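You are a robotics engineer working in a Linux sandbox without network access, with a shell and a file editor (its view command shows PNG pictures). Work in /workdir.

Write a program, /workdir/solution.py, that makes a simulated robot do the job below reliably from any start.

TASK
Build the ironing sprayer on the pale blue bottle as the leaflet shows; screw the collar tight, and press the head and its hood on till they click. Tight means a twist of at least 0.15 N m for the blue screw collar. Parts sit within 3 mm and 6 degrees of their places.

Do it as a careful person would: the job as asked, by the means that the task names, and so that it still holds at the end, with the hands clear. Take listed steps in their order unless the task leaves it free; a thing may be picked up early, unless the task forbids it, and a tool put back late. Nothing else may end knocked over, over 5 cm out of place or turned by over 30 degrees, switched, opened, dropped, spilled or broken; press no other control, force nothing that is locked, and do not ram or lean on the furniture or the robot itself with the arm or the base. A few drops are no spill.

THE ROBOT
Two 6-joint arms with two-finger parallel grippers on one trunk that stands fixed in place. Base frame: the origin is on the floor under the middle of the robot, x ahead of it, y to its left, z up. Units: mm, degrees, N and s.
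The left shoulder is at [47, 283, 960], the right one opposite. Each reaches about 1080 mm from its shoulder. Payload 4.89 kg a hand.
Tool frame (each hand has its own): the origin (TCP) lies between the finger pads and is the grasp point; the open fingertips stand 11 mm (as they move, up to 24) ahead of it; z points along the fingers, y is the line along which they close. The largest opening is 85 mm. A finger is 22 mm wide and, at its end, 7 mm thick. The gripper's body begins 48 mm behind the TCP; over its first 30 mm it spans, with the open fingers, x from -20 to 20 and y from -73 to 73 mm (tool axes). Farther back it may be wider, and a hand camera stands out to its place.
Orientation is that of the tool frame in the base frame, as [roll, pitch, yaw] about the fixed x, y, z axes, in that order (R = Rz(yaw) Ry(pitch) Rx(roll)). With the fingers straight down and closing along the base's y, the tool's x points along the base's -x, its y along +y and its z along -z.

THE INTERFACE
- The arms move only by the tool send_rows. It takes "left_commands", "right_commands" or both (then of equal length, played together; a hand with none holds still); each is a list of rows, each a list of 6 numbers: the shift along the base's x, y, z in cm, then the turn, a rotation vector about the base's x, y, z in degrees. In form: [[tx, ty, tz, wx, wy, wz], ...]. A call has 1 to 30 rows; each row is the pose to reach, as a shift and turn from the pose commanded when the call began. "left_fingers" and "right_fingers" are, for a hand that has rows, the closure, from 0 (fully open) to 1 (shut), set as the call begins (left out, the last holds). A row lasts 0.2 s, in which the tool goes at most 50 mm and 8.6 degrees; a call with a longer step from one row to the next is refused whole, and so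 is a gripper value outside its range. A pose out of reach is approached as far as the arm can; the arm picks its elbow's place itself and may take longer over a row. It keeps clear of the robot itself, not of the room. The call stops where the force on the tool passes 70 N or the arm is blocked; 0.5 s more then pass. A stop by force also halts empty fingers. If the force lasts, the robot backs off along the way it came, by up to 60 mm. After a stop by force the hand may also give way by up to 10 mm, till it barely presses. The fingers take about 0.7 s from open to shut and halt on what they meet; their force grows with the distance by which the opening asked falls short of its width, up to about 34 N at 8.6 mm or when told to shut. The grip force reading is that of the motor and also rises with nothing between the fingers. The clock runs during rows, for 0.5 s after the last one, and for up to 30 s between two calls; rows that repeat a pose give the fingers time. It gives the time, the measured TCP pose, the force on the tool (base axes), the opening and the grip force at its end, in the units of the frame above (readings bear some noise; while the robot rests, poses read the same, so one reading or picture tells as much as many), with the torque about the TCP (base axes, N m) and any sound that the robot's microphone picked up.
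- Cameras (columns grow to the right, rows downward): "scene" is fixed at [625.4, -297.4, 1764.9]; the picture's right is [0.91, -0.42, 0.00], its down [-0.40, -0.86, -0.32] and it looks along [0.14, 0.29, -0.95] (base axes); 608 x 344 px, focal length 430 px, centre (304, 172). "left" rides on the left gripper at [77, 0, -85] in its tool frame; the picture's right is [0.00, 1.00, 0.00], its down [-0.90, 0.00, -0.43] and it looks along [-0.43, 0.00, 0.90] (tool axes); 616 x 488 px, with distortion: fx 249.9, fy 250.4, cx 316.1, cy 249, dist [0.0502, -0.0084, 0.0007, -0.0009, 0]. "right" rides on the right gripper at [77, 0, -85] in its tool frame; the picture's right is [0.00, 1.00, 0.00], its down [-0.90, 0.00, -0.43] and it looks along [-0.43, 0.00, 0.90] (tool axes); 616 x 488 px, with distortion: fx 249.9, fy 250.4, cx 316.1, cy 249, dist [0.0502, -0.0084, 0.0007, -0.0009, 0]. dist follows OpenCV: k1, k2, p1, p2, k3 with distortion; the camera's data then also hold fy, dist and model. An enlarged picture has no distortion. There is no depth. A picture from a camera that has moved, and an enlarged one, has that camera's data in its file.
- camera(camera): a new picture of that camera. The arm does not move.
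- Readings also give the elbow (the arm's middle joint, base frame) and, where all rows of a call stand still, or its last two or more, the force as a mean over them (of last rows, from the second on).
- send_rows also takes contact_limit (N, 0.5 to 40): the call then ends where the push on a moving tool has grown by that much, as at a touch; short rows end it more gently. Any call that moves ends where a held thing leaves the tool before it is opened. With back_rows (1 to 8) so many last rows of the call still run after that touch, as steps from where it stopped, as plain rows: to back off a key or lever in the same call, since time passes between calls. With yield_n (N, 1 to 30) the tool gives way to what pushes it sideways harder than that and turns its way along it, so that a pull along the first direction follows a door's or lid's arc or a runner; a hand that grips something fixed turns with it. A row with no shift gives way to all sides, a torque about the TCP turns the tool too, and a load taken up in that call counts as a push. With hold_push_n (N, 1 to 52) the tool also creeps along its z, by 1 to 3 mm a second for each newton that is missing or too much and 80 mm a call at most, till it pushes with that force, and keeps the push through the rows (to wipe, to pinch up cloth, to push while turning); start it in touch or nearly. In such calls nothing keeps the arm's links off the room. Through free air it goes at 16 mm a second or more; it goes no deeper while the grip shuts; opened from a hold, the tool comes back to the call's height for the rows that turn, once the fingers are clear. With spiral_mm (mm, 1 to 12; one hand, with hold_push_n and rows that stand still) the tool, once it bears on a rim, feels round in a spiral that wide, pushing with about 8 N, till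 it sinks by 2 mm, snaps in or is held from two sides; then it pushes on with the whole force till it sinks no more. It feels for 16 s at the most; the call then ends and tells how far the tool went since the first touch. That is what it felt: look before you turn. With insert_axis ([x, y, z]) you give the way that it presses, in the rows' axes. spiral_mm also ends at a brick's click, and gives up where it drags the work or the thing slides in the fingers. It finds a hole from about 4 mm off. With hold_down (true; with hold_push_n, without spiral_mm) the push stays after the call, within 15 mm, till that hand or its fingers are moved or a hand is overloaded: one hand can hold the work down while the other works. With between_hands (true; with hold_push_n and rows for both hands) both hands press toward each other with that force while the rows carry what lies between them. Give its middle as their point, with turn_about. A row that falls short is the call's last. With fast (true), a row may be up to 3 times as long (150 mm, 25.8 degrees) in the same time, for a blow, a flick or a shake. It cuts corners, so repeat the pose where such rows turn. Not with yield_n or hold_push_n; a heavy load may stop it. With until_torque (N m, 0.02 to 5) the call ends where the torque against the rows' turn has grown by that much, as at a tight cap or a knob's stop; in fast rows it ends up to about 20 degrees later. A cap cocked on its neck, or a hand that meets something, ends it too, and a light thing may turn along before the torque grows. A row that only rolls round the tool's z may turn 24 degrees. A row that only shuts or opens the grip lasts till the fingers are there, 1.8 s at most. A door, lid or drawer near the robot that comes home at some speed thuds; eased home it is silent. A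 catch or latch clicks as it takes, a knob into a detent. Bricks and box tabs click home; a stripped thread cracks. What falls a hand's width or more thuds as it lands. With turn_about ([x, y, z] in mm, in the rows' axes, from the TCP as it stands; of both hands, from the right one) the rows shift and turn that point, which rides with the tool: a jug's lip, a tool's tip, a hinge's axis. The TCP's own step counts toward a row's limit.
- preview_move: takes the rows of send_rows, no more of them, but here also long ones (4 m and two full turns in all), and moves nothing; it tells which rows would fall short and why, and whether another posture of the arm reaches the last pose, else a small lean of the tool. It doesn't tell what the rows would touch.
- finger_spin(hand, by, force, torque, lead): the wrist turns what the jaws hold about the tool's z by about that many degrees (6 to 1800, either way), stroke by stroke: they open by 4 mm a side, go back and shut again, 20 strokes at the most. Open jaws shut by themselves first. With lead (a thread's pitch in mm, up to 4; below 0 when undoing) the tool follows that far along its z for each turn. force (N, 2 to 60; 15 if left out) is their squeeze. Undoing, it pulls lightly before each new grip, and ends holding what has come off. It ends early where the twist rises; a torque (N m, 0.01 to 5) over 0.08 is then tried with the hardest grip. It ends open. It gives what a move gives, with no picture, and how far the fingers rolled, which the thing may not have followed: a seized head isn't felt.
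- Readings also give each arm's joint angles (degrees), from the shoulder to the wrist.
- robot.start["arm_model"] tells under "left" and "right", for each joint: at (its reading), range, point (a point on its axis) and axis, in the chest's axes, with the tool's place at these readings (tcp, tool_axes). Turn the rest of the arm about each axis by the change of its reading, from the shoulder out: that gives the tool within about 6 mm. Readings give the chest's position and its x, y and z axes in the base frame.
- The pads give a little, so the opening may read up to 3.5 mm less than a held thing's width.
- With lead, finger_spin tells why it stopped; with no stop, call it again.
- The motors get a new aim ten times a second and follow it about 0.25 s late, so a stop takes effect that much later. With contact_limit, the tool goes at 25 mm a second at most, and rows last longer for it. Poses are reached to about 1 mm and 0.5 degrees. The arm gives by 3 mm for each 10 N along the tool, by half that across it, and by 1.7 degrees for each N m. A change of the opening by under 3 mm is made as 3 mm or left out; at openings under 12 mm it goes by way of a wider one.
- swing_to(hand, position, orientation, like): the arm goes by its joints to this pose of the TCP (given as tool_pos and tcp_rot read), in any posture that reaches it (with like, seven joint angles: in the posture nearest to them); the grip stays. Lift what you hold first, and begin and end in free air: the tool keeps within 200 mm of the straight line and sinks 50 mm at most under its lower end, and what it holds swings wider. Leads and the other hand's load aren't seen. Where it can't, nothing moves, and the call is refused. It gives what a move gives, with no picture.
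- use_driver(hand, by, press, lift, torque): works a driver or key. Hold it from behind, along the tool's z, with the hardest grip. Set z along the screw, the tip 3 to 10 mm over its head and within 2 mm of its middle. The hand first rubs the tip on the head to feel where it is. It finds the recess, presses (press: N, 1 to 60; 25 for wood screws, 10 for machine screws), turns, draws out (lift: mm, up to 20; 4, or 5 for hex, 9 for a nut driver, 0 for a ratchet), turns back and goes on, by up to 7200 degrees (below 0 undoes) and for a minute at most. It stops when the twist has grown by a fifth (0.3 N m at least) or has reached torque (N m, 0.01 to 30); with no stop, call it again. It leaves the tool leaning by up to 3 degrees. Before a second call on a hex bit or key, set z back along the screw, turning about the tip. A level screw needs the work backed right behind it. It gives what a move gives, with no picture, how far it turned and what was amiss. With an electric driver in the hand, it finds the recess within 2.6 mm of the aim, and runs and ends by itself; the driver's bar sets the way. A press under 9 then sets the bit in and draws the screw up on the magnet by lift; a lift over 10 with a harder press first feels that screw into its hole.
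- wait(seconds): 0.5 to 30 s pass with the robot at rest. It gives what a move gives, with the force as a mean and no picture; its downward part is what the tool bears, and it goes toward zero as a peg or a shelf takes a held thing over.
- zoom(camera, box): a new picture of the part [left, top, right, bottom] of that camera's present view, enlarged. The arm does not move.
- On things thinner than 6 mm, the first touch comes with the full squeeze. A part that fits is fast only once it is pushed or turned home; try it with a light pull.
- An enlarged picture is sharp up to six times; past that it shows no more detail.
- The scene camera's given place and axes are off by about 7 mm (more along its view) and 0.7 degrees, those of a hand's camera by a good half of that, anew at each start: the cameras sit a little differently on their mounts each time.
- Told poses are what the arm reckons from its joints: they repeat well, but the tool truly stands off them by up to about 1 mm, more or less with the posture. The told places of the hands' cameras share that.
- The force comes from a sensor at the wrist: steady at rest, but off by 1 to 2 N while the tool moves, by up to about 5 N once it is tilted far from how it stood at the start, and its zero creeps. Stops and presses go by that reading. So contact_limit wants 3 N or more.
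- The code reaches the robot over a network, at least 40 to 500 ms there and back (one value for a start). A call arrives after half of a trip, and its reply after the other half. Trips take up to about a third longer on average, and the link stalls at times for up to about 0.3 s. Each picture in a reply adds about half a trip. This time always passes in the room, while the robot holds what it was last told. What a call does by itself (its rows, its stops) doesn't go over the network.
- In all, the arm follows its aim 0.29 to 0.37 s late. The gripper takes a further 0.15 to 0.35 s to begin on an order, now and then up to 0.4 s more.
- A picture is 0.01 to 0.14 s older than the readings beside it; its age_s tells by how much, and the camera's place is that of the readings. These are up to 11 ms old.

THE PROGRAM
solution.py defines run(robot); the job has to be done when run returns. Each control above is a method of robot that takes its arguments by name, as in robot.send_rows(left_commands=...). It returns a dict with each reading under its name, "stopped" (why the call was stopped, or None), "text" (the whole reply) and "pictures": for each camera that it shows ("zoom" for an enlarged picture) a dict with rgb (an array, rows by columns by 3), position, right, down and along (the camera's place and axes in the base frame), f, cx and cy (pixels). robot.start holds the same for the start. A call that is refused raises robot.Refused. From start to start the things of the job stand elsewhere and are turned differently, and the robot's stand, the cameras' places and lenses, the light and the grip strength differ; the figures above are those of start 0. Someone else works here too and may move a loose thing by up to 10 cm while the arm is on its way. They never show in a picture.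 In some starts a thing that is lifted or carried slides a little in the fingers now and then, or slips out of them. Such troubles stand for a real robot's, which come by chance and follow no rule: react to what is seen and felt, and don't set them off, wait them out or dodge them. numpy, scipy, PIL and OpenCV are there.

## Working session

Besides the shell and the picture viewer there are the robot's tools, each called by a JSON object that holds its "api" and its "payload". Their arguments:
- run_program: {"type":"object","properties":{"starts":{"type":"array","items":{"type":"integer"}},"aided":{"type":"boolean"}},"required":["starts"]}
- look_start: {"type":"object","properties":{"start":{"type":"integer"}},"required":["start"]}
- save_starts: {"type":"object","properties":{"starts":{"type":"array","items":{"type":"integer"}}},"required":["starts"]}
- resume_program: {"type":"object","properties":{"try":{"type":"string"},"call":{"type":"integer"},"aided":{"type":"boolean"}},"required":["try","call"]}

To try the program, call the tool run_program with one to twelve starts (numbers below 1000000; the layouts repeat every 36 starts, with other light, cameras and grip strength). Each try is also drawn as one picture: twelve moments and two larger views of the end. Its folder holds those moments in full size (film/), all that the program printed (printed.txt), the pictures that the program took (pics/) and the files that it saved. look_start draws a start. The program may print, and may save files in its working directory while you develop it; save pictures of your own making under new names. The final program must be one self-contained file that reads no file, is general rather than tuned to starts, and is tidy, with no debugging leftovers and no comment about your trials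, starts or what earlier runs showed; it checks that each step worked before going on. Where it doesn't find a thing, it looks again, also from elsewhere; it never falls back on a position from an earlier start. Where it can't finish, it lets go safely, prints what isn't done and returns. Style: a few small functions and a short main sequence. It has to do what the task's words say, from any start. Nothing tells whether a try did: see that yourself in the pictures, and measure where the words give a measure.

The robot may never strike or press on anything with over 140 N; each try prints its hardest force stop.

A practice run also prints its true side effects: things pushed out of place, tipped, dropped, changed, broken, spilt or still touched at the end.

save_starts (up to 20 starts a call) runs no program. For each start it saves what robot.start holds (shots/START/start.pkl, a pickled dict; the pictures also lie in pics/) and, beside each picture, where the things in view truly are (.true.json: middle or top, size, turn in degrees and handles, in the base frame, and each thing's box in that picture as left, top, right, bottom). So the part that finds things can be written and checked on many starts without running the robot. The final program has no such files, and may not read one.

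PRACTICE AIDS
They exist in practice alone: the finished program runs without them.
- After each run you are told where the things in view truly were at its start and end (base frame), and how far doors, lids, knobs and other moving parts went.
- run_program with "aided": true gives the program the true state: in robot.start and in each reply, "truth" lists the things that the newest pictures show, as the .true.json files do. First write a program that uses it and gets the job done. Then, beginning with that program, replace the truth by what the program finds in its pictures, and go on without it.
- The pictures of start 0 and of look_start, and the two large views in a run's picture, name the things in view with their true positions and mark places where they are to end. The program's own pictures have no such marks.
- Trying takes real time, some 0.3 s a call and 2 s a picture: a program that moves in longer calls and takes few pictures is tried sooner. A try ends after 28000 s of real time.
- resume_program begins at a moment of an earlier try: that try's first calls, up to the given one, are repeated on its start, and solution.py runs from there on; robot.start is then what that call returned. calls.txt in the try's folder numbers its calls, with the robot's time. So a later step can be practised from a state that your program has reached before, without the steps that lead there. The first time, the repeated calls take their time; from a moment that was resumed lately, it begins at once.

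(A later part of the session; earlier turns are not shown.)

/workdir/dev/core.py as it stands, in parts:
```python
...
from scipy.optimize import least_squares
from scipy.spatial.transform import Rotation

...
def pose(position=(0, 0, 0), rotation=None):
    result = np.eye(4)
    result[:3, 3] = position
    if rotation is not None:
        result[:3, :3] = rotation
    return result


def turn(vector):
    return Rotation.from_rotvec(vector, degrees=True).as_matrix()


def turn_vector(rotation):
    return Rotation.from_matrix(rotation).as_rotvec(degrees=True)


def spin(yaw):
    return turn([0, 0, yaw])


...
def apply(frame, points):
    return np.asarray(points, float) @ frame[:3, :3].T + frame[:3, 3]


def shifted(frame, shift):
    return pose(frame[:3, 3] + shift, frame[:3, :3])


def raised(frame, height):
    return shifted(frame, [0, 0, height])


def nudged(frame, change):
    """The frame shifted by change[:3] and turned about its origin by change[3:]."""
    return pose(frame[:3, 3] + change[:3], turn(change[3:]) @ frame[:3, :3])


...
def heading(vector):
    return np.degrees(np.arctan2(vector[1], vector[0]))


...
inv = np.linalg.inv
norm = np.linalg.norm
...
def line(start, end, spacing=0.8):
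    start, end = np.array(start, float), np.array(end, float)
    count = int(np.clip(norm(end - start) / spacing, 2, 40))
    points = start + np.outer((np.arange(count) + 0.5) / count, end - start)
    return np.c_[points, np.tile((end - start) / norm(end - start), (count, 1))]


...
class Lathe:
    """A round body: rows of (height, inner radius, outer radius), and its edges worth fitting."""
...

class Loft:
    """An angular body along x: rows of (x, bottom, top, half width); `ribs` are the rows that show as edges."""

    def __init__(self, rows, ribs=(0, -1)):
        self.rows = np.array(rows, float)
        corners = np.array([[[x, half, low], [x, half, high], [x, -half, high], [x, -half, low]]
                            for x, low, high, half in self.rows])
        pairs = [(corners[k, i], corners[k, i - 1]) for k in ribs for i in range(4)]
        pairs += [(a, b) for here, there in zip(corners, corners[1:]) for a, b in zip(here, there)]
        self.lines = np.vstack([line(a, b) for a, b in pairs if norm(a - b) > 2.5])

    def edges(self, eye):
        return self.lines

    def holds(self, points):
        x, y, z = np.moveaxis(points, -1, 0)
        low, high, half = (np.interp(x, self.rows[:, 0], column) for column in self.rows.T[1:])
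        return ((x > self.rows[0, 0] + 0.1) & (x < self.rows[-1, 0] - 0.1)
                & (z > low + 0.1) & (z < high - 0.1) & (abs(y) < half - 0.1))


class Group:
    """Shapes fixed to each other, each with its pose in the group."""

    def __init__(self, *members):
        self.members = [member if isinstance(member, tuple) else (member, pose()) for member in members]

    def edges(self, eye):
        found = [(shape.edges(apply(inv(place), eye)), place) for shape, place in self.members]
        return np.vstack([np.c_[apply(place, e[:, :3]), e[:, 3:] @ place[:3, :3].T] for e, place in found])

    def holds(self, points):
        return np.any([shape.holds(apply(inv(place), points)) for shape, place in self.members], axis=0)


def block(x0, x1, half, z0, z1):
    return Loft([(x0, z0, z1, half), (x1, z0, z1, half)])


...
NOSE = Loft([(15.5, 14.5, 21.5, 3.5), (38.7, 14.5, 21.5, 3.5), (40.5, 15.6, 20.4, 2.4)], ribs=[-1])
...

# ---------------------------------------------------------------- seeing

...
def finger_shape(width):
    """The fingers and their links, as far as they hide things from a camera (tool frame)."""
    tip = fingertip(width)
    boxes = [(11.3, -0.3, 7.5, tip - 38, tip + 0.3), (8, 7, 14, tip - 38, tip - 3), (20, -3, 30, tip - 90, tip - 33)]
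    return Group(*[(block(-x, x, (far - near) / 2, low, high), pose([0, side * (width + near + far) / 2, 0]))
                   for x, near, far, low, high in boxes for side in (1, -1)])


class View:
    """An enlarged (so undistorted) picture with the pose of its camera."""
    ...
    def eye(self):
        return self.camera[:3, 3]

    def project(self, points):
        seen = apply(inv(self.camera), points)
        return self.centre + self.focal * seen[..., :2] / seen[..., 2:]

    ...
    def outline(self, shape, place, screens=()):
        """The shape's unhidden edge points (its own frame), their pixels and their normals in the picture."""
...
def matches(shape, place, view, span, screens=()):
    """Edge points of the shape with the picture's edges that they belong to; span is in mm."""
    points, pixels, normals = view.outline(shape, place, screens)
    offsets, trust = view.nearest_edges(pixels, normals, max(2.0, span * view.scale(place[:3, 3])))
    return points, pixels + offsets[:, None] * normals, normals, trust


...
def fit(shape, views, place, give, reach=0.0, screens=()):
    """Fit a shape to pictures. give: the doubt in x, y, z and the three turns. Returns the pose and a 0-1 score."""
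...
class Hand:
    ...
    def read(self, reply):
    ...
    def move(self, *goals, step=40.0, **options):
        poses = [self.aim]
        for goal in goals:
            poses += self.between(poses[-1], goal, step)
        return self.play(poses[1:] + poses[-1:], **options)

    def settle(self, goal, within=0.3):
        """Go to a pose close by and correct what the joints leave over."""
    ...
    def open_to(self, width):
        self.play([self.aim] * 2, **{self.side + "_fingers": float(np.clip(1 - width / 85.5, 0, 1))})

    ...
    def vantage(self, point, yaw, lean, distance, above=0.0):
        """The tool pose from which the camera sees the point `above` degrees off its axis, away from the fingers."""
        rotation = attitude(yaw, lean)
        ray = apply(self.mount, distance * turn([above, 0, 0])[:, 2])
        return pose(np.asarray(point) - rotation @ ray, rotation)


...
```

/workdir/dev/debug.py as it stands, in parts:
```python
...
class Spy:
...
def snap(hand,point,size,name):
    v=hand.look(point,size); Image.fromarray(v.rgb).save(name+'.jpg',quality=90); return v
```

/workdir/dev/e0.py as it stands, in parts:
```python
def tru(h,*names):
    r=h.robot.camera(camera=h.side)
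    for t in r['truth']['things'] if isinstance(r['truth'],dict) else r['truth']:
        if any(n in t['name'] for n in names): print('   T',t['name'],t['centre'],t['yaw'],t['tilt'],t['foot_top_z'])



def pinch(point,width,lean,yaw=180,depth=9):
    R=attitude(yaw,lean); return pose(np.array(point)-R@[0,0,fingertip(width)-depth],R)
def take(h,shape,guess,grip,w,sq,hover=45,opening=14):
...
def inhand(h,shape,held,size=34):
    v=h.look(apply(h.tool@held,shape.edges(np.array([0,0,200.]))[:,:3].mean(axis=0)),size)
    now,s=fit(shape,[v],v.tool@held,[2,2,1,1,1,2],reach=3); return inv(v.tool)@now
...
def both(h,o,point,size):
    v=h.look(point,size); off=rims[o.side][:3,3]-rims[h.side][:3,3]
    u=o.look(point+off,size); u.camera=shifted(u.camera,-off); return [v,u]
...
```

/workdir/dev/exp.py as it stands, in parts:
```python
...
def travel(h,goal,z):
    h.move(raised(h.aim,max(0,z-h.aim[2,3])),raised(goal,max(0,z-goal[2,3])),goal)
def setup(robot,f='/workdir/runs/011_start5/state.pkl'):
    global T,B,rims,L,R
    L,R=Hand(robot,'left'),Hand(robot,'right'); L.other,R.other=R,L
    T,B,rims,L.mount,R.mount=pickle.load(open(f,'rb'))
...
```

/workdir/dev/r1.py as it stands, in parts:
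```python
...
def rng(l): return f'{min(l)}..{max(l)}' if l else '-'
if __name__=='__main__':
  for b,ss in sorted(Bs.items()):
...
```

View /workdir/runs/023_start5/m.png

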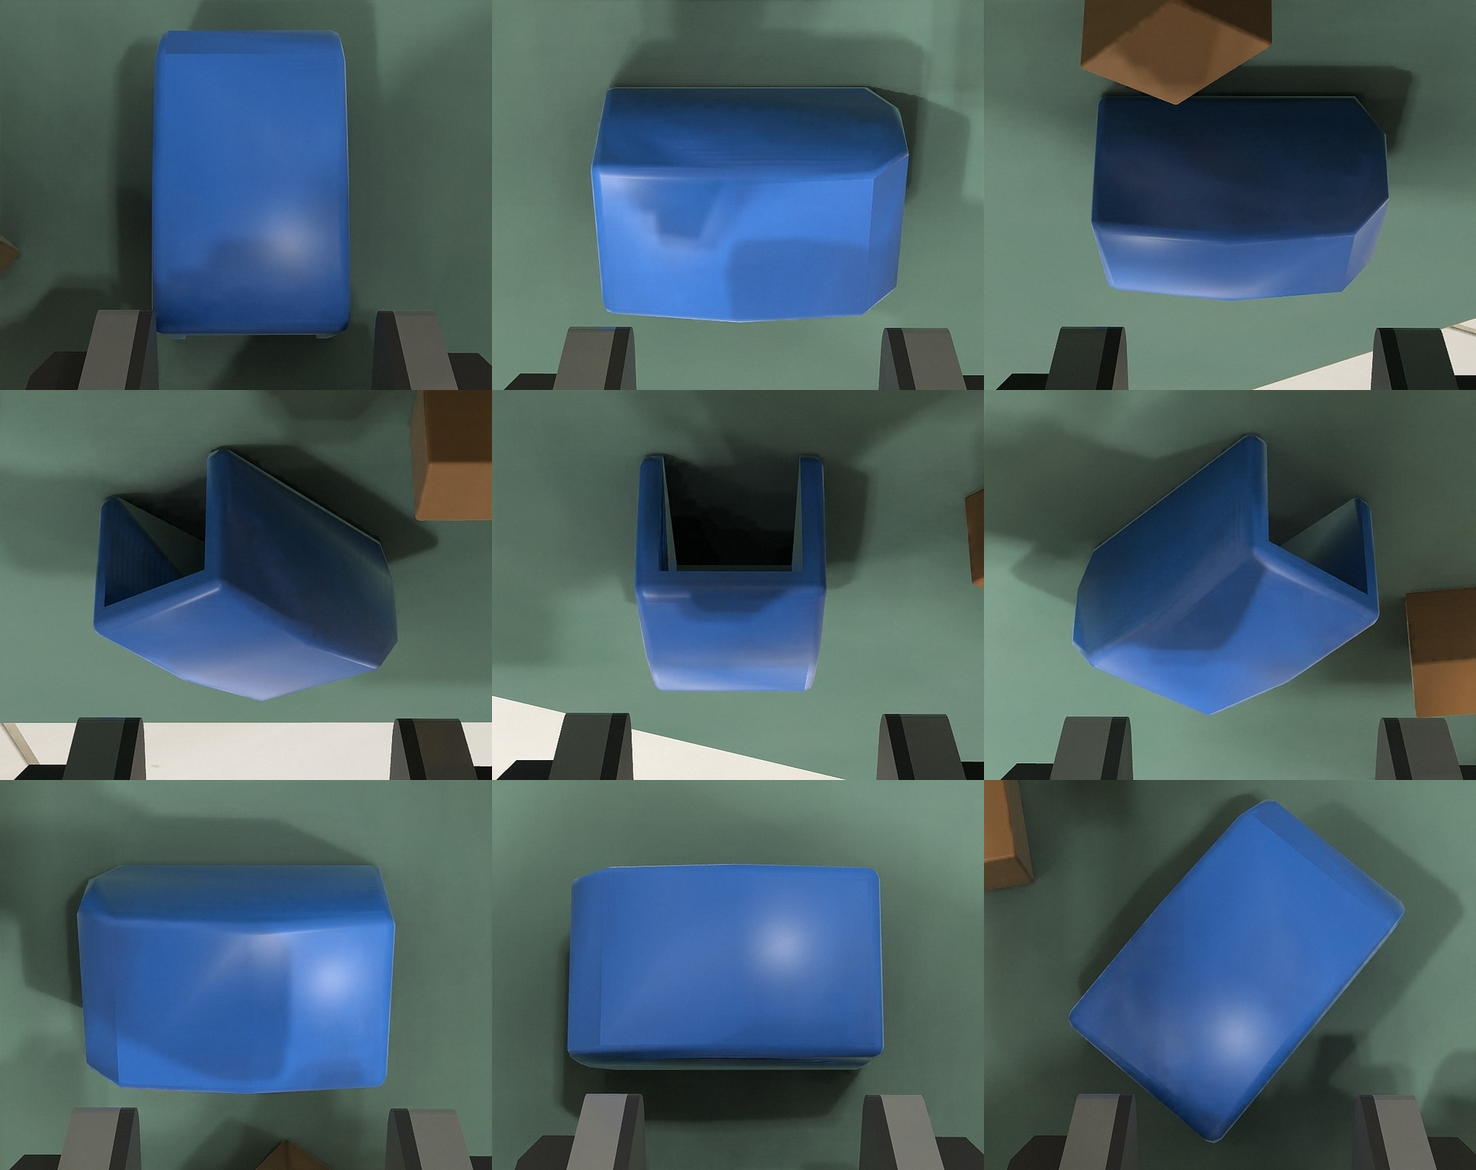

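```bash
cd /workdir && cp runs/023_start5/views.pkl dev/views_hood.pkl && python3 - <<'E'
s=open('dev/core.py').read()
a=s.index('class Loft:'); b=s.index('class Group:')
s=s[:a]+'''class Hull:
    """A convex body along x: rows of (x, bottom, top, half width), grown all round by its edges' radius."""

    def __init__(self, rows, radius=0.0):
        corners = np.array([[x, side * half, z] for x, low, high, half in rows for side in (1, -1) for z in (low, high)])
        rounding = np.array([turn([0, up, 0])[:, 0] @ spin(yaw) for up in range(-90, 91, 30) for yaw in range(0, 360, 30)])
        hull = ConvexHull((corners[:, None] + radius * rounding).reshape(-1, 3) if radius else corners)
        self.faces = np.unique(hull.equations.round(6), axis=0)
        ridges = [(hull.points[np.delete(hull.simplices[face], k)], hull.equations[[face, beside]])
                  for face, others in enumerate(hull.neighbors) for k, beside in enumerate(others) if face < beside]
        self.ridges = [(line(*ends), faces) for ends, faces in ridges if norm(ends[0] - ends[1]) > 2.5]

    def edges(self, eye):
        return np.vstack([points for points, faces in self.ridges if np.prod(faces @ [*eye, 1]) < 0])

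    def holds(self, points):
        return (points @ self.faces[:, :3].T + self.faces[:, 3] < -0.1).all(axis=-1)


'''+s[b:]
s=s.replace('from scipy.spatial.transform','from scipy.spatial import ConvexHull\nfrom scipy.spatial.transform')
s=s.replace('''def block(x0, x1, half, z0, z1):
    return Loft([(x0, z0, z1, half), (x1, z0, z1, half)])''','''def block(x0, x1, half, z0, z1, radius=0.0):
    return Hull([(x, z0 + radius, z1 - radius, half - radius) for x in (x0 + radius, x1 - radius)], radius)''')
a=s.index('NOSE = '); b=s.index('# ---------------------------------------------------------------- seeing')
s=s[:a]+'''NOSE = Hull([(15.5, 14.5, 21.5, 3.5), (38.7, 14.5, 21.5, 3.5), (40.5, 15.6, 20.4, 2.4)])
HEAD = Group(block(-20.5, 15.5, 9, 10, 27, 2), NOSE, Lathe([(0, -1, 8.6), (10, -1, 8.6)], [(8.6, 0)], [(8.6, 0, 9)]))
BLADE = [(8, -4.8, 5, 7), (17.5, -3.4, 3.6, 7), (28.5, -1, 4.6, 6.8), (38.5, 3.2, 8.2, 6.6), (46.3, 9.7, 13.4, 6.4)]
TRIGGER = Group(block(-5, 5, 8, -8, 8), *[(Hull(rows), pose(rotation=turn([0, 90, 0]))) for rows in zip(BLADE, BLADE[1:])])
NOZZLE = block(0, 18.8, 8, -8, 8)
HOOD = Hull([(-19.5, 6, 16, 10), (-16, 0, 20.8, 12), (0, 0, 22.5, 12.5), (19.5, 0, 20.3, 12)])


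'''+s[b:]
open('dev/core.py','w').write(s)
E
cat > dev/s1.py <<'E'
import sys; sys.path.insert(0,'dev')
from core import *
import pickle
from PIL import Image
np.set_printoptions(precision=2,suppress=True,linewidth=150)
def load(f,k,w):
    return [View(dict(rgb=d['rgb'],f=d['f'],cx=d['c'][0]+.5,cy=d['c'][1]+.5),d['tool'],d['camera'],[(finger_shape(w),d['tool'])]) for d in pickle.load(open(f,'rb'))[k]]
def draw(items,out,cols=3):
    ims=[]
    for v,shape,place in items:
        im=np.ascontiguousarray((255*(v.rgb/255.)**.7).astype('u1'))
        for p in v.outline(shape,place)[1]: cv2.circle(im,(int(round(p[0]*8)),int(round(p[1]*8))),8,(255,0,255),-1,cv2.LINE_AA,3)
        ims.append(im)
    while len(ims)%cols: ims.append(0*ims[0])
    Image.fromarray(np.vstack([np.hstack(ims[i:i+cols]) for i in range(0,len(ims),cols)])).save(out)
def shapefit(make,p0,sig,views,places,group,rounds=(1.2,.8,.5,.3,.3,.2),camsig=.15):
    """Gauss-Newton on distance from found edge points to the model outline"""
    p0=np.array(p0,float); n=len(p0); G=len(places)
    x=np.zeros(n+6*G+2*len(views))
    def parts(x):
        return make(p0+x[:n]*sig),[nudged(places[g],x[n+6*g:n+6*g+6]) for g in range(G)],x[n+6*G:].reshape(-1,2)
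    from scipy.spatial import cKDTree
    cams=[v.centre.copy() for v in views]
    for span in rounds:
        shape,pl,off=parts(x); found=[]
        for v,g,c,o in zip(views,group,cams,off):
            v.centre=c+o
            pts,px,nm,tr=matches(shape,pl[g],v,span); k=tr>.3; found.append((px[k],nm[k],tr[k]))
        def res(x):
            shape,pl,off=parts(x); out=[]
            for v,g,c,o,(px,nm,tr) in zip(views,group,cams,off,found):
                v.centre=c+o
                e=shape.edges(apply(inv(pl[g]),v.eye)); P=apply(pl[g],e[:,:3]); q=v.project(P); t=v.project(P+.01*e[:,3:]@pl[g][:3,:3].T)-q
                t/=norm(t,axis=1,keepdims=True)+1e-12; N=t[:,::-1]*[1,-1]
                f=lambda q,N: np.c_[q,15*(N[:,0]**2-N[:,1]**2),30*N[:,0]*N[:,1]]
                i=cKDTree(f(q,N)).query(f(px,nm))[1]
                out.append(((px-q[i])*N[i]).sum(1)*np.sign((N[i]*nm).sum(1))*tr)
            return np.r_[np.concatenate(out),x[:n]*2,x[n:n+6*G]*.3,x[n+6*G:]/camsig/8]
        for it in range(2):
            r=res(x); J=np.array([(res(x+.03*e)-res(x-.03*e))/.06 for e in np.eye(len(x))]).T
            J[abs(J).max(1)>60]=0
            w=1/np.sqrt(1+(r/(3*span))**2); w[-len(x):]=1
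            x=x-np.linalg.lstsq(J*w[:,None],r*w,rcond=None)[0]
        print(span,np.median(abs(res(x))),p0+x[:n]*sig,flush=True)
    shape,pl,off=parts(x); print(off.T)
    for p in pl: print(p[:3,3],turn_vector(spin(-heading(p[:3,0]))@p[:3,:3]),heading(p[:3,0]))
    return shape,pl
if __name__=='__main__':
  if sys.argv[1]=='head':
    V=load('dev/views_head.pkl','head',60)
    def head(p):
        x0,x1,hw,z0,z1,r,sr,nz,nx,tx,zx,zl=p
        return Group(block(x0,x1,hw,z0,z1,r),Hull([(x1,nz-3.5,nz+3.5,3.5),(nx-1.8,nz-3.5,nz+3.5,3.5),(nx,nz-2.4,nz+2.4,2.4)]),Lathe([(0,-1,sr),(z0,-1,sr)],[(sr,0)],[(sr,0,z0-1)]))
    def full(p):
        x0,x1,hw,z0,z1,r,sr,nz,nx,tx,zx,zl=p
        return Group(head(p),(TRIGGER,pose([tx,0,nz-.25])),(block(0,zl,8,-8,8),pose([zx,0,nz-.25])))
    p0=[-20.5,15.5,9,10,27,2,8.6,18,40.5,21,26.3,18.8]
    P=pose([786.5,1.5,912.5],spin(40)@turn([0,6,0]))
    P,s=fit(full(p0),V[:4],P,[2,2,2,3,3,3],reach=3); print(s)
    shape,pl=shapefit(full,p0,np.array([1,1,.5,1,1,1,.5,1,.01,1,1,.5]),V[:4],[P],[0]*4)
    draw([(v,shape,pl[0]) for v in V[:4]],'pics/s1.png',2)
  else:
    V=load('dev/views_hood.pkl','hood',28)
    def hood(p):
        xa,la,ha,wa,xb,hb,wb,xc,hc,wc,xd,hd,wd,r=p
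        return Hull([(xa,la,ha,wa),(xb,r,hb,wb),(xc,r,hc,wc),(xd,r,hd,wd)],r)
    p0=[-18.5,6,15,9,-15,19.8,11,0,21.5,11.5,18.5,19.3,11,1]
    P=pose([808,-236,763],spin(219))
    P,s=fit(hood(p0),V,P,[2,2,1,0,0,3],reach=3); print(s)
    shape,pl=shapefit(hood,p0,np.ones(14)*1.,V,[P],[0]*9)
    draw([(v,shape,pl[0]) for v in V],'pics/s2.png',3)
E
(time python3 dev/s1.py head) 2>&1 & (python3 dev/s1.py hood > /tmp/hood.txt 2>&1); wait; cat /tmp/hood.txt
```

```text
0.5464895963668823
1.2 0.7016480906153945 [-19.88  16.19   9.16   9.33  26.83   1.71   8.89  17.74  40.5   21.29  26.5   18.55]
0.8 0.5998543219066574 [-19.93  16.25   9.17   8.85  26.79   2.03   8.91  17.65  40.5   21.27  26.45  18.56]
0.5 0.4690036210957931 [-19.94  16.23   9.13   8.71  26.75   2.08   8.92  17.6   40.5   21.24  26.39  18.64]
0.3 0.39082222168116076 [-20.    16.21   9.09   8.63  26.72   2.1    8.93  17.55  40.5   21.23  26.34  18.73]
0.3 0.3884140858530917 [-20.02  16.2    9.06   8.55  26.66   2.14   8.95  17.48  40.5   21.22  26.32  18.75]
0.2 0.3796564040767981 [-20.04  16.2    9.04   8.5   26.63   2.14   8.96  17.45  40.5   21.23  26.31  18.78]
[[-0.11  0.12 -3.62  1.43]
 [-1.02  0.32  1.14 -0.48]]
[786.07   1.79 913.8 ] [-0.23  5.67  0.01] 39.8135992540737

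real	0m18.075s
user	0m16.671s
sys	0m1.111s
0.2800816595554352
1.2 0.8880857333687101 [-18.82   5.6   14.7    8.9  -15.12  19.51  11.05   0.87  21.45  10.98  18.07  19.84  10.98   1.53]
0.8 0.6200352261597841 [-18.81   5.73  15.06   9.18 -15.18  19.34  10.94   1.04  21.44  10.78  17.97  19.7   10.86   1.72]
0.5 0.510386591781139 [-18.75   6.    15.31   9.34 -15.15  19.38  10.85   1.06  21.43  10.69  17.85  19.64  10.78   1.82]
0.3 0.34696909109149615 [-18.73   6.18  15.38   9.5  -15.06  19.5   10.79   1.01  21.4   10.68  17.79  19.62  10.75   1.86]
0.3 0.33084039411013344 [-18.74   6.24  15.45   9.64 -15.04  19.57  10.78   1.04  21.39  10.69  17.76  19.62  10.75   1.86]
0.2 0.31318915846513684 [-18.7    6.21  15.46   9.68 -14.99  19.61  10.76   0.97  21.38  10.68  17.74  19.64  10.74   1.88]
[[ 1.55  0.71 -0.09  4.07 -1.88  0.74  0.04 -1.5   0.99]
 [ 3.72  1.9  -0.    1.7  -0.19  0.61  1.98  2.38  3.34]]
[ 809.55 -235.3   762.53] [ 0.03  0.12 -0.  ] -140.5358998528288
```

View /workdir/pics/s1.png

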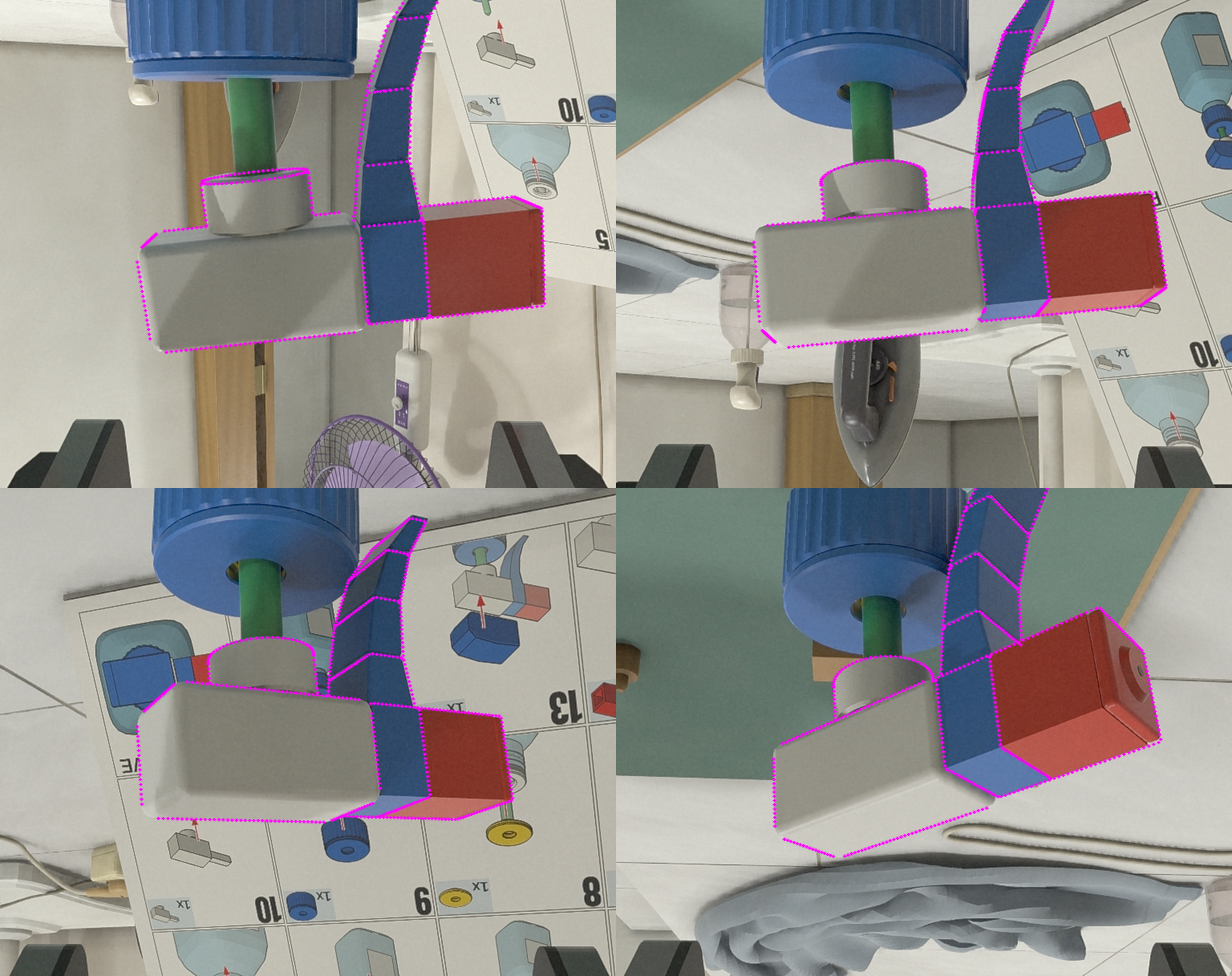

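View /workdir/pics/s2.png

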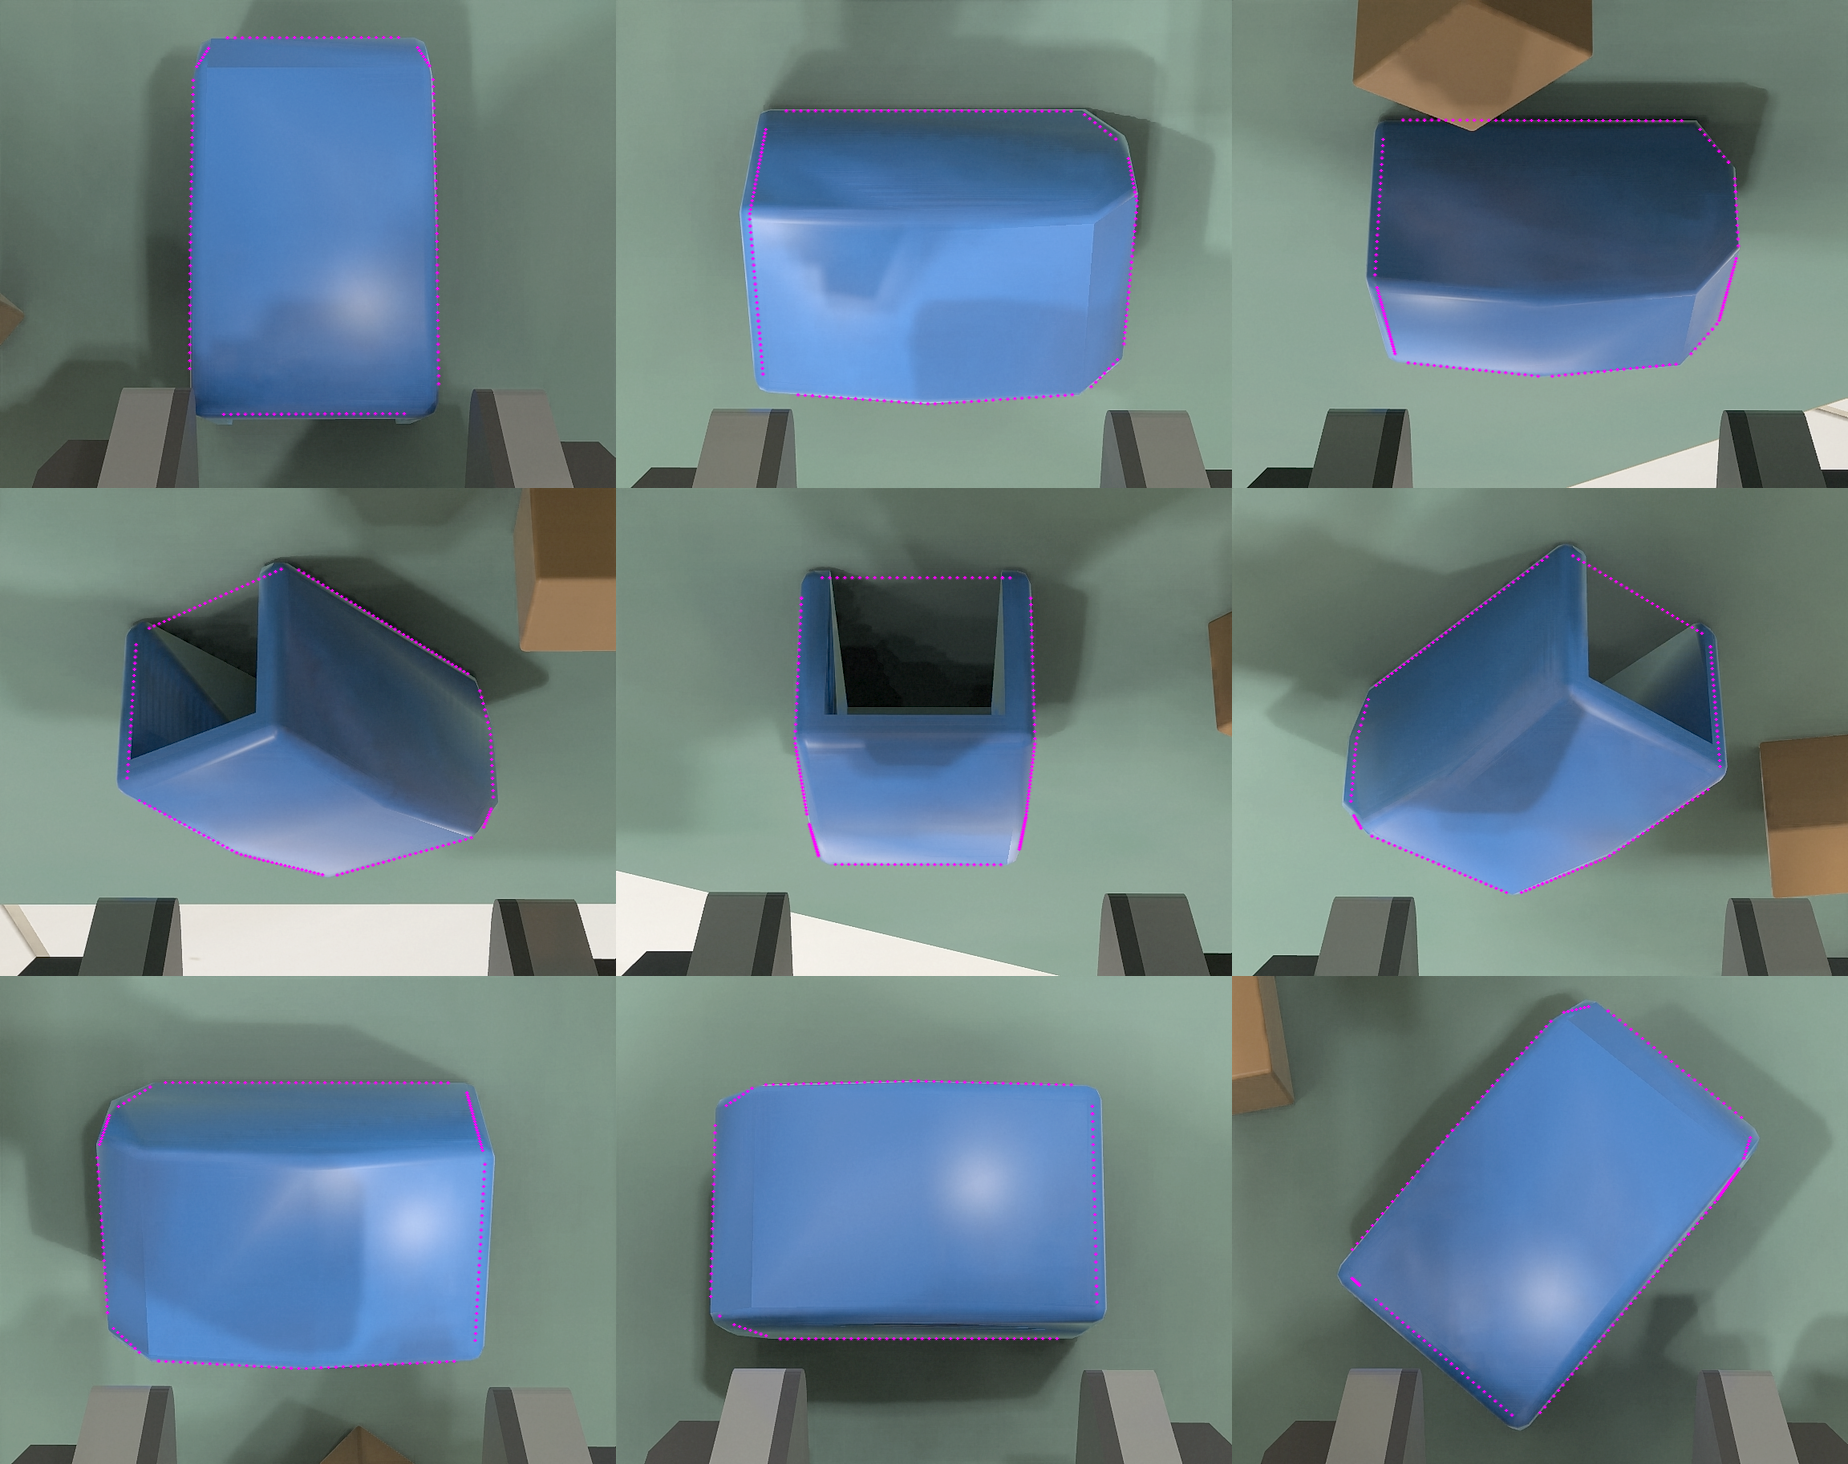

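```bash
cd /workdir && python3 - <<'E'
s=open('dev/s1.py').read()
s=s.replace("p0=[-18.5,6,15,9,-15,19.8,11,0,21.5,11.5,18.5,19.3,11,1]","p0=[-19.6,6,15.4,9.7,-15.8,19.6,10.8,0.2,21.4,10.8,18.3,19.6,10.8,1.7]")
s=s.replace("P=pose([808,-236,763],spin(219))\n    P,s=fit(hood(p0),V,P,[2,2,1,0,0,3],reach=3); print(s)","P=pose([808.9,-235.8,762.5],spin(219.4))")
s=s.replace("  else:\n    V=load('dev/views_hood","""  elif sys.argv[1]=='nose':
    V=load('dev/views_head.pkl','head',60)[4:]
    def head(p):
        nx,ch,cw,tx=p
        return Group(block(-20,16,9,9,27,2),Hull([(16,14.5,21.5,3.5),(nx-ch,14.5,21.5,3.5),(nx,18-cw,18+cw,cw)]),(TRIGGER,pose([tx,0,17.8])))
    p0=[41.5,1.8,2.4,27.5]
    P=pose([786.5,1.5,913],spin(39)@turn([0,7,0]))
    P,s=fit(head(p0),V,P,[2,2,2,3,3,3],reach=3); print(s)
    shape,pl=shapefit(head,p0,np.array([1,1,1,2]),V,[P],[0]*2)
    draw([(v,shape,pl[0]) for v in V],'pics/s1.png',2)
  else:
    V=load('dev/views_hood""")
open('dev/s1.py','w').write(s)
E
(python3 dev/s1.py nose) 2>&1 & (python3 dev/s1.py hood > /tmp/hood.txt 2>&1); wait; cat /tmp/hood.txt; python3 -c "
from PIL import Image
a=Image.open('pics/s1.png');b=Image.open('pics/s2.png').resize((1232,976));c=Image.new('RGB',(1232,488+976));c.paste(a,(0,0));c.paste(b,(0,488));c.save('pics/s3.png')"
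```

```text
0.626125693321228
1.2 0.6047777618737804 [41.45  2.34  2.2  27.34]
0.8 0.5284472082219679 [41.52  2.1   2.4  27.31]
0.5 0.4626545010561686 [41.65  2.09  2.42 27.36]
0.3 0.43053228728130266 [41.67  2.2   2.48 27.39]
0.3 0.4363081261580384 [41.7   2.17  2.46 27.41]
0.2 0.417404069930016 [41.72  2.16  2.47 27.43]
[[-0.12 -0.43]
 [ 1.24 -0.34]]
[785.88   0.74 914.1 ] [-0.88 10.98  0.08] 39.28709435461313
1.2 0.4329539659385491 [-19.6    6.23  15.06  10.46 -15.9   19.58  10.79   0.71  21.49  10.65  17.88  19.73  10.7    1.87]
0.8 0.3584563672628809 [-19.55   6.14  15.12  10.57 -15.74  19.68  10.65   0.67  21.46  10.56  17.72  19.73  10.59   1.99]
0.5 0.31562664167109145 [-19.56   6.    15.2   10.56 -15.67  19.74  10.62   0.65  21.44  10.55  17.67  19.74  10.57   2.02]
0.3 0.28526342100418106 [-19.55   5.98  15.29  10.56 -15.63  19.77  10.6    0.62  21.42  10.55  17.66  19.73  10.56   2.03]
0.3 0.2889582267245103 [-19.55   5.92  15.32  10.56 -15.62  19.79  10.6    0.62  21.42  10.55  17.65  19.72  10.56   2.03]
0.2 0.2645879098593018 [-19.53   5.9   15.38  10.55 -15.57  19.81  10.58   0.56  21.4   10.54  17.65  19.68  10.54   2.05]
[[ 1.48  1.17  0.68  1.18 -1.72  0.3  -0.34 -1.8   1.07]
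 [ 3.23  1.88 -0.01  0.72 -1.1   0.7   1.89  2.46  3.1 ]]
[ 808.8  -235.91  762.38] [-0.03  0.27  0.  ] -140.5516524483153
```

View /workdir/pics/s3.png

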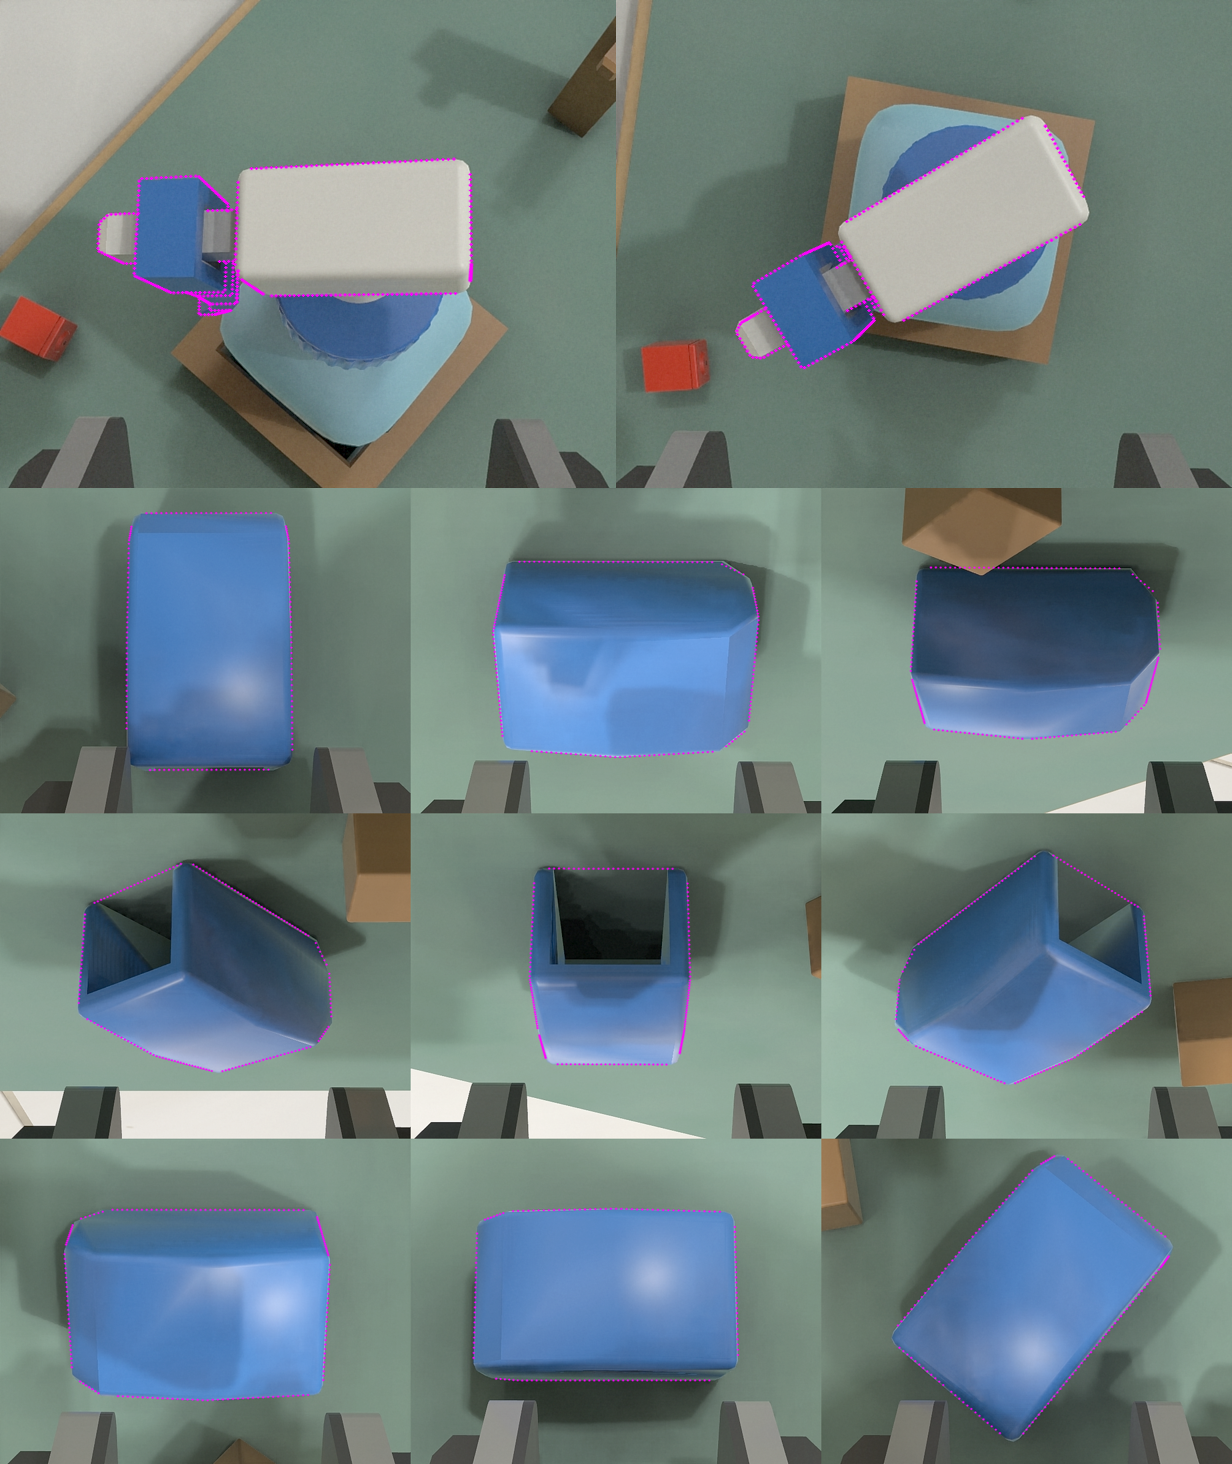

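```bash
cd /workdir && python3 - <<'E'
s=open('dev/core.py').read()
a=s.index('NOSE = '); b=s.index('BLADE = ')
s=s[:a]+'''NOSE = Hull([(16, 14.5, 21.5, 3.5), (39.7, 14.5, 21.5, 3.5), (41.8, 15.5, 20.5, 2.5)])
HEAD = Group(block(-20, 16, 9, 9, 27, 2), NOSE, Lathe([(0, -1, 9), (9, -1, 9)], [(9, 0.4)], [(9, 0.5, 8.5)]))
'''+s[b:]
s=s.replace("HOOD = Hull([(-19.5, 6, 16, 10), (-16, 0, 20.8, 12), (0, 0, 22.5, 12.5), (19.5, 0, 20.3, 12)])","HOOD = Hull([(-19.5, 5.9, 15.4, 10.5), (-15.6, 2, 19.8, 10.5), (0.6, 2, 21.4, 10.5), (17.6, 2, 19.7, 10.5)], 2)")
open('dev/core.py','w').write(s)
E
cat > dev/e1.py <<'E'
def run(robot):
    robot=Spy(robot); setup(robot)
    h=R; rim=rims['right']; o=L; dz=rim[2,3]-886.5
    g0=pinch([0,0,14],25,0)
    h.move(raised(h.aim,40))
    held=take(h,HOOD,pose([808.5,-236,762+dz],spin(219.4)),g0,25,4,hover=40)
    spot=pose([740,-300,762+dz],spin(40))
    h.move(raised(h.aim,25)); h.move(raised(spot@inv(held),25)); print(h.move(raised(spot@inv(held),-1),contact_limit=3))
    h.open_to(45); h.move(raised(h.aim,40))
    g=pinch([-1,0,14],25,35)
    held=take(h,HOOD,spot,g,25,8,hover=40)
    h.move(raised(h.aim,30),step=15); held=inhand(h,HOOD,held,28)
    head=pose([786,1.7,rim[2,3]+26.4],spin(40)@turn([0,5.7,0]))
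    o.move(o.vantage(apply(head,[0,0,22]),-50,-55,170,5))
    travel(h,shifted(head@pose([-3.7,0,40])@inv(held),-45*head[:3,0]),1020)
    FULL=Group(HEAD,(TRIGGER,pose([21.2,0,17.8])),(NOZZLE,pose([26.3,0,17.8])))
    head,s=fit(FULL,both(h,o,apply(head,[8,0,18]),42),head,[1,1,1,2,2,3],reach=3,screens=[(HOOD,h.tool@held)])
    G=lambda z,x=-4.2: head@pose([x,0,z])@inv(held)
    h.move(G(36)); h.settle(G(31))
    vs=both(h,o,apply(head,[0,0,32]),36)
    now,s=fit(HOOD,vs,h.tool@held,[1,1,1,2,2,1],reach=2,screens=[(FULL,head)]); held=inv(h.tool)@now
    h.settle(G(29)); F0=h.force
    for z in range(27,-14,-2):
        st=h.move(G(z),step=2)
        print(z,(inv(head)@h.tool@held)[:3,3],head[:3,:3].T@(h.force-F0)); tru(o,'spray head','hood','piston')
        if z%4==3: snap(o,apply(head,[0,0,22]),45,f'd{50-z}')
        if norm(h.force-F0)>25 or 'heard' in h.reply['text']: break
    h.open_to(40); h.move(raised(h.aim,45)); tru(o,'spray head','hood','piston','nozzle','trigger')
    vs=both(h,o,apply(head,[8,0,18]),42)
    head,s=fit(FULL,vs,head,[1,1,1,2,2,3],reach=3,screens=[(HOOD,head@pose([-3.7,0,8]))])
    now,s=fit(HOOD,vs,head@pose([-3.7,0,8]),[1,1,2,2,2,1],reach=3); print((inv(head)@now)[:3,3],turn_vector((inv(head)@now)[:3,:3]))
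    print(CALLS)
E
cat dev/core.py dev/debug.py dev/exp.py dev/e0.py dev/e1.py > solution.py
```

```text
(no output)
```

{"api": "resume_program", "payload": {"try": "023_start5", "call": 645, "aided": true}}

```text
start 5: the program ran to its end; ended at 1110 s after 103 calls; force stops 0; side effects: none; picture: runs/024_start5/film.png
truly, at the start (base frame, mm): black neck seal middle [665.0, 110.0, 774.0], turned -90.0 degrees; white pump barrel middle [606.0, 134.0, 788.0], turned 65.0 degrees; long dip tube middle [665.0, 240.0, 802.0], turned -90.0 degrees; steel valve ball middle [770.0, 120.0, 782.0], turned -90.0 degrees; steel return spring middle [713.0, -14.0, 774.0], turned 129.0 degrees; green pump piston middle [701.0, 133.0, 785.0], turned -85.0 degrees; yellow guide bush middle [665.0, -110.0, 774.0], turned -90.0 degrees; blue trigger middle [775.0, -119.0, 806.0], turned -90.0 degrees; red spray nozzle middle [775.0, -205.0, 784.0], turned -90.0 degrees; blue screw collar middle [644.0, -177.0, 773.0], turned -105.0 degrees; white spray head middle [665.0, -259.0, 789.0], turned -90.0 degrees; blue head hood middle [792.0, -311.0, 773.0], turned 38.0 degrees; pale blue sprayer bottle middle [785.0, 0.0, 824.0], turned -90.0 degrees
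truly, at the end (base frame, mm): green pump piston middle [786.0, 1.0, 900.0], turned -84.0 degrees; yellow guide bush middle [785.0, 0.0, 892.0], turned -87.0 degrees; blue trigger middle [805.0, 17.0, 909.0], turned -139.0 degrees; red spray nozzle middle [815.0, 26.0, 927.0], turned -138.0 degrees; blue screw collar middle [785.0, 0.0, 888.0], turned -177.0 degrees; white spray head middle [796.0, 9.0, 926.0], turned -139.0 degrees; blue head hood middle [783.0, -3.0, 936.0], turned -139.0 degrees; pale blue sprayer bottle middle [785.0, 0.0, 824.0], turned -89.0 degrees; sprayer work board middle [740.0, 0.0, 794.0], turned -90.0 degrees; sprayer leaflet middle [1110.0, 0.0, 883.0], turned -90.0 degrees
0]
1 [-6.48 -0.86 20.36] [-1.94  0.58 13.57]
   T green pump piston [786.0, 0.0, 900.0] -84.0 3 [876.0, 923.0]
   T white spray head [796.0, 9.0, 926.0] -139.0 6 [909.0, 942.0]
   T blue head hood [784.0, -2.0, 945.0] -139.0 6 [931.0, 958.0]
-1 [-6.81 -0.87 18.82] [-2.2   0.5  15.46]
   T green pump piston [786.0, 0.0, 900.0] -84.0 3 [876.0, 923.0]
   T white spray head [796.0, 8.0, 926.0] -139.0 6 [909.0, 942.0]
   T blue head hood [784.0, -3.0, 943.0] -139.0 6 [930.0, 957.0]
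-3 [-6.93 -1.   17.3 ] [-2.42  0.78 17.35]
   T green pump piston [786.0, 0.0, 900.0] -84.0 3 [876.0, 923.0]
   T white spray head [796.0, 8.0, 926.0] -139.0 6 [909.0, 942.0]
   T blue head hood [784.0, -3.0, 942.0] -139.0 6 [928.0, 956.0]
-5 [-7.13 -0.98 16.48] [-2.41  0.51 18.95]
   T green pump piston [786.0, 0.0, 900.0] -84.0 3 [876.0, 923.0]
   T white spray head [796.0, 8.0, 926.0] -139.0 6 [909.0, 942.0]
   T blue head hood [783.0, -3.0, 941.0] -139.0 6 [927.0, 955.0]
-7 [-7.08 -0.88 15.28] [-2.52  0.02 21.05]
   T green pump piston [786.0, 0.0, 900.0] -84.0 3 [876.0, 923.0]
   T white spray head [796.0, 8.0, 926.0] -139.0 6 [909.0, 942.0]
   T blue head hood [783.0, -3.0, 940.0] -139.0 6 [926.0, 954.0]
-9 [-6.69 -1.09 14.41] [-2.38 -0.32 22.07]
   T green pump piston [786.0, 0.0, 900.0] -84.0 3 [876.0, 923.0]
   T white spray head [796.0, 8.0, 926.0] -139.0 6 [909.0, 942.0]
   T blue head hood [783.0, -3.0, 939.0] -139.0 6 [925.0, 953.0]
-11 [-6.91 -0.73 13.3 ] [-2.43 -0.81 23.67]
   T green pump piston [786.0, 0.0, 900.0] -84.0 3 [876.0, 923.0]
   T white spray head [796.0, 9.0, 926.0] -139.0 6 [909.0, 942.0]
   T blue head hood [783.0, -3.0, 938.0] -139.0 6 [924.0, 951.0]
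-13 [-7.44 -1.24 11.75] [-1.56 -2.08 23.96]
   T green pump piston [786.0, 0.0, 900.0] -84.0 3 [876.0, 923.0]
   T white spray head [796.0, 8.0, 926.0] -139.0 6 [909.0, 942.0]
   T blue head hood [783.0, -4.0, 936.0] -139.0 6 [923.0, 950.0]
   T green pump piston [786.0, 1.0, 900.0] -84.0 3 [876.0, 923.0]
   T blue trigger [805.0, 17.0, 909.0] -139.0 6 [881.0, 937.0]
   T red spray nozzle [815.0, 26.0, 927.0] -138.0 6 [918.0, 936.0]
   T white spray head [796.0, 9.0, 926.0] -139.0 6 [909.0, 942.0]
   T blue head hood [783.0, -3.0, 936.0] -139.0 6 [922.0, 949.0]
  fit006_grp by run: [786.18   0.49 914.95] d=[ 0.24 -0.22  0.8 ] up=[5.59 3.01] yaw=41.9 score 0.26
  fit007_HOOD by run: [784.71  -1.69 923.2 ] d=[ 0.49 -0.14 -0.1 ] up=[3.83 3.04] yaw=41.8 score 0.19
[-3.42 -0.43  7.94] [-1.2  -1.3  -0.02]
[103]
```

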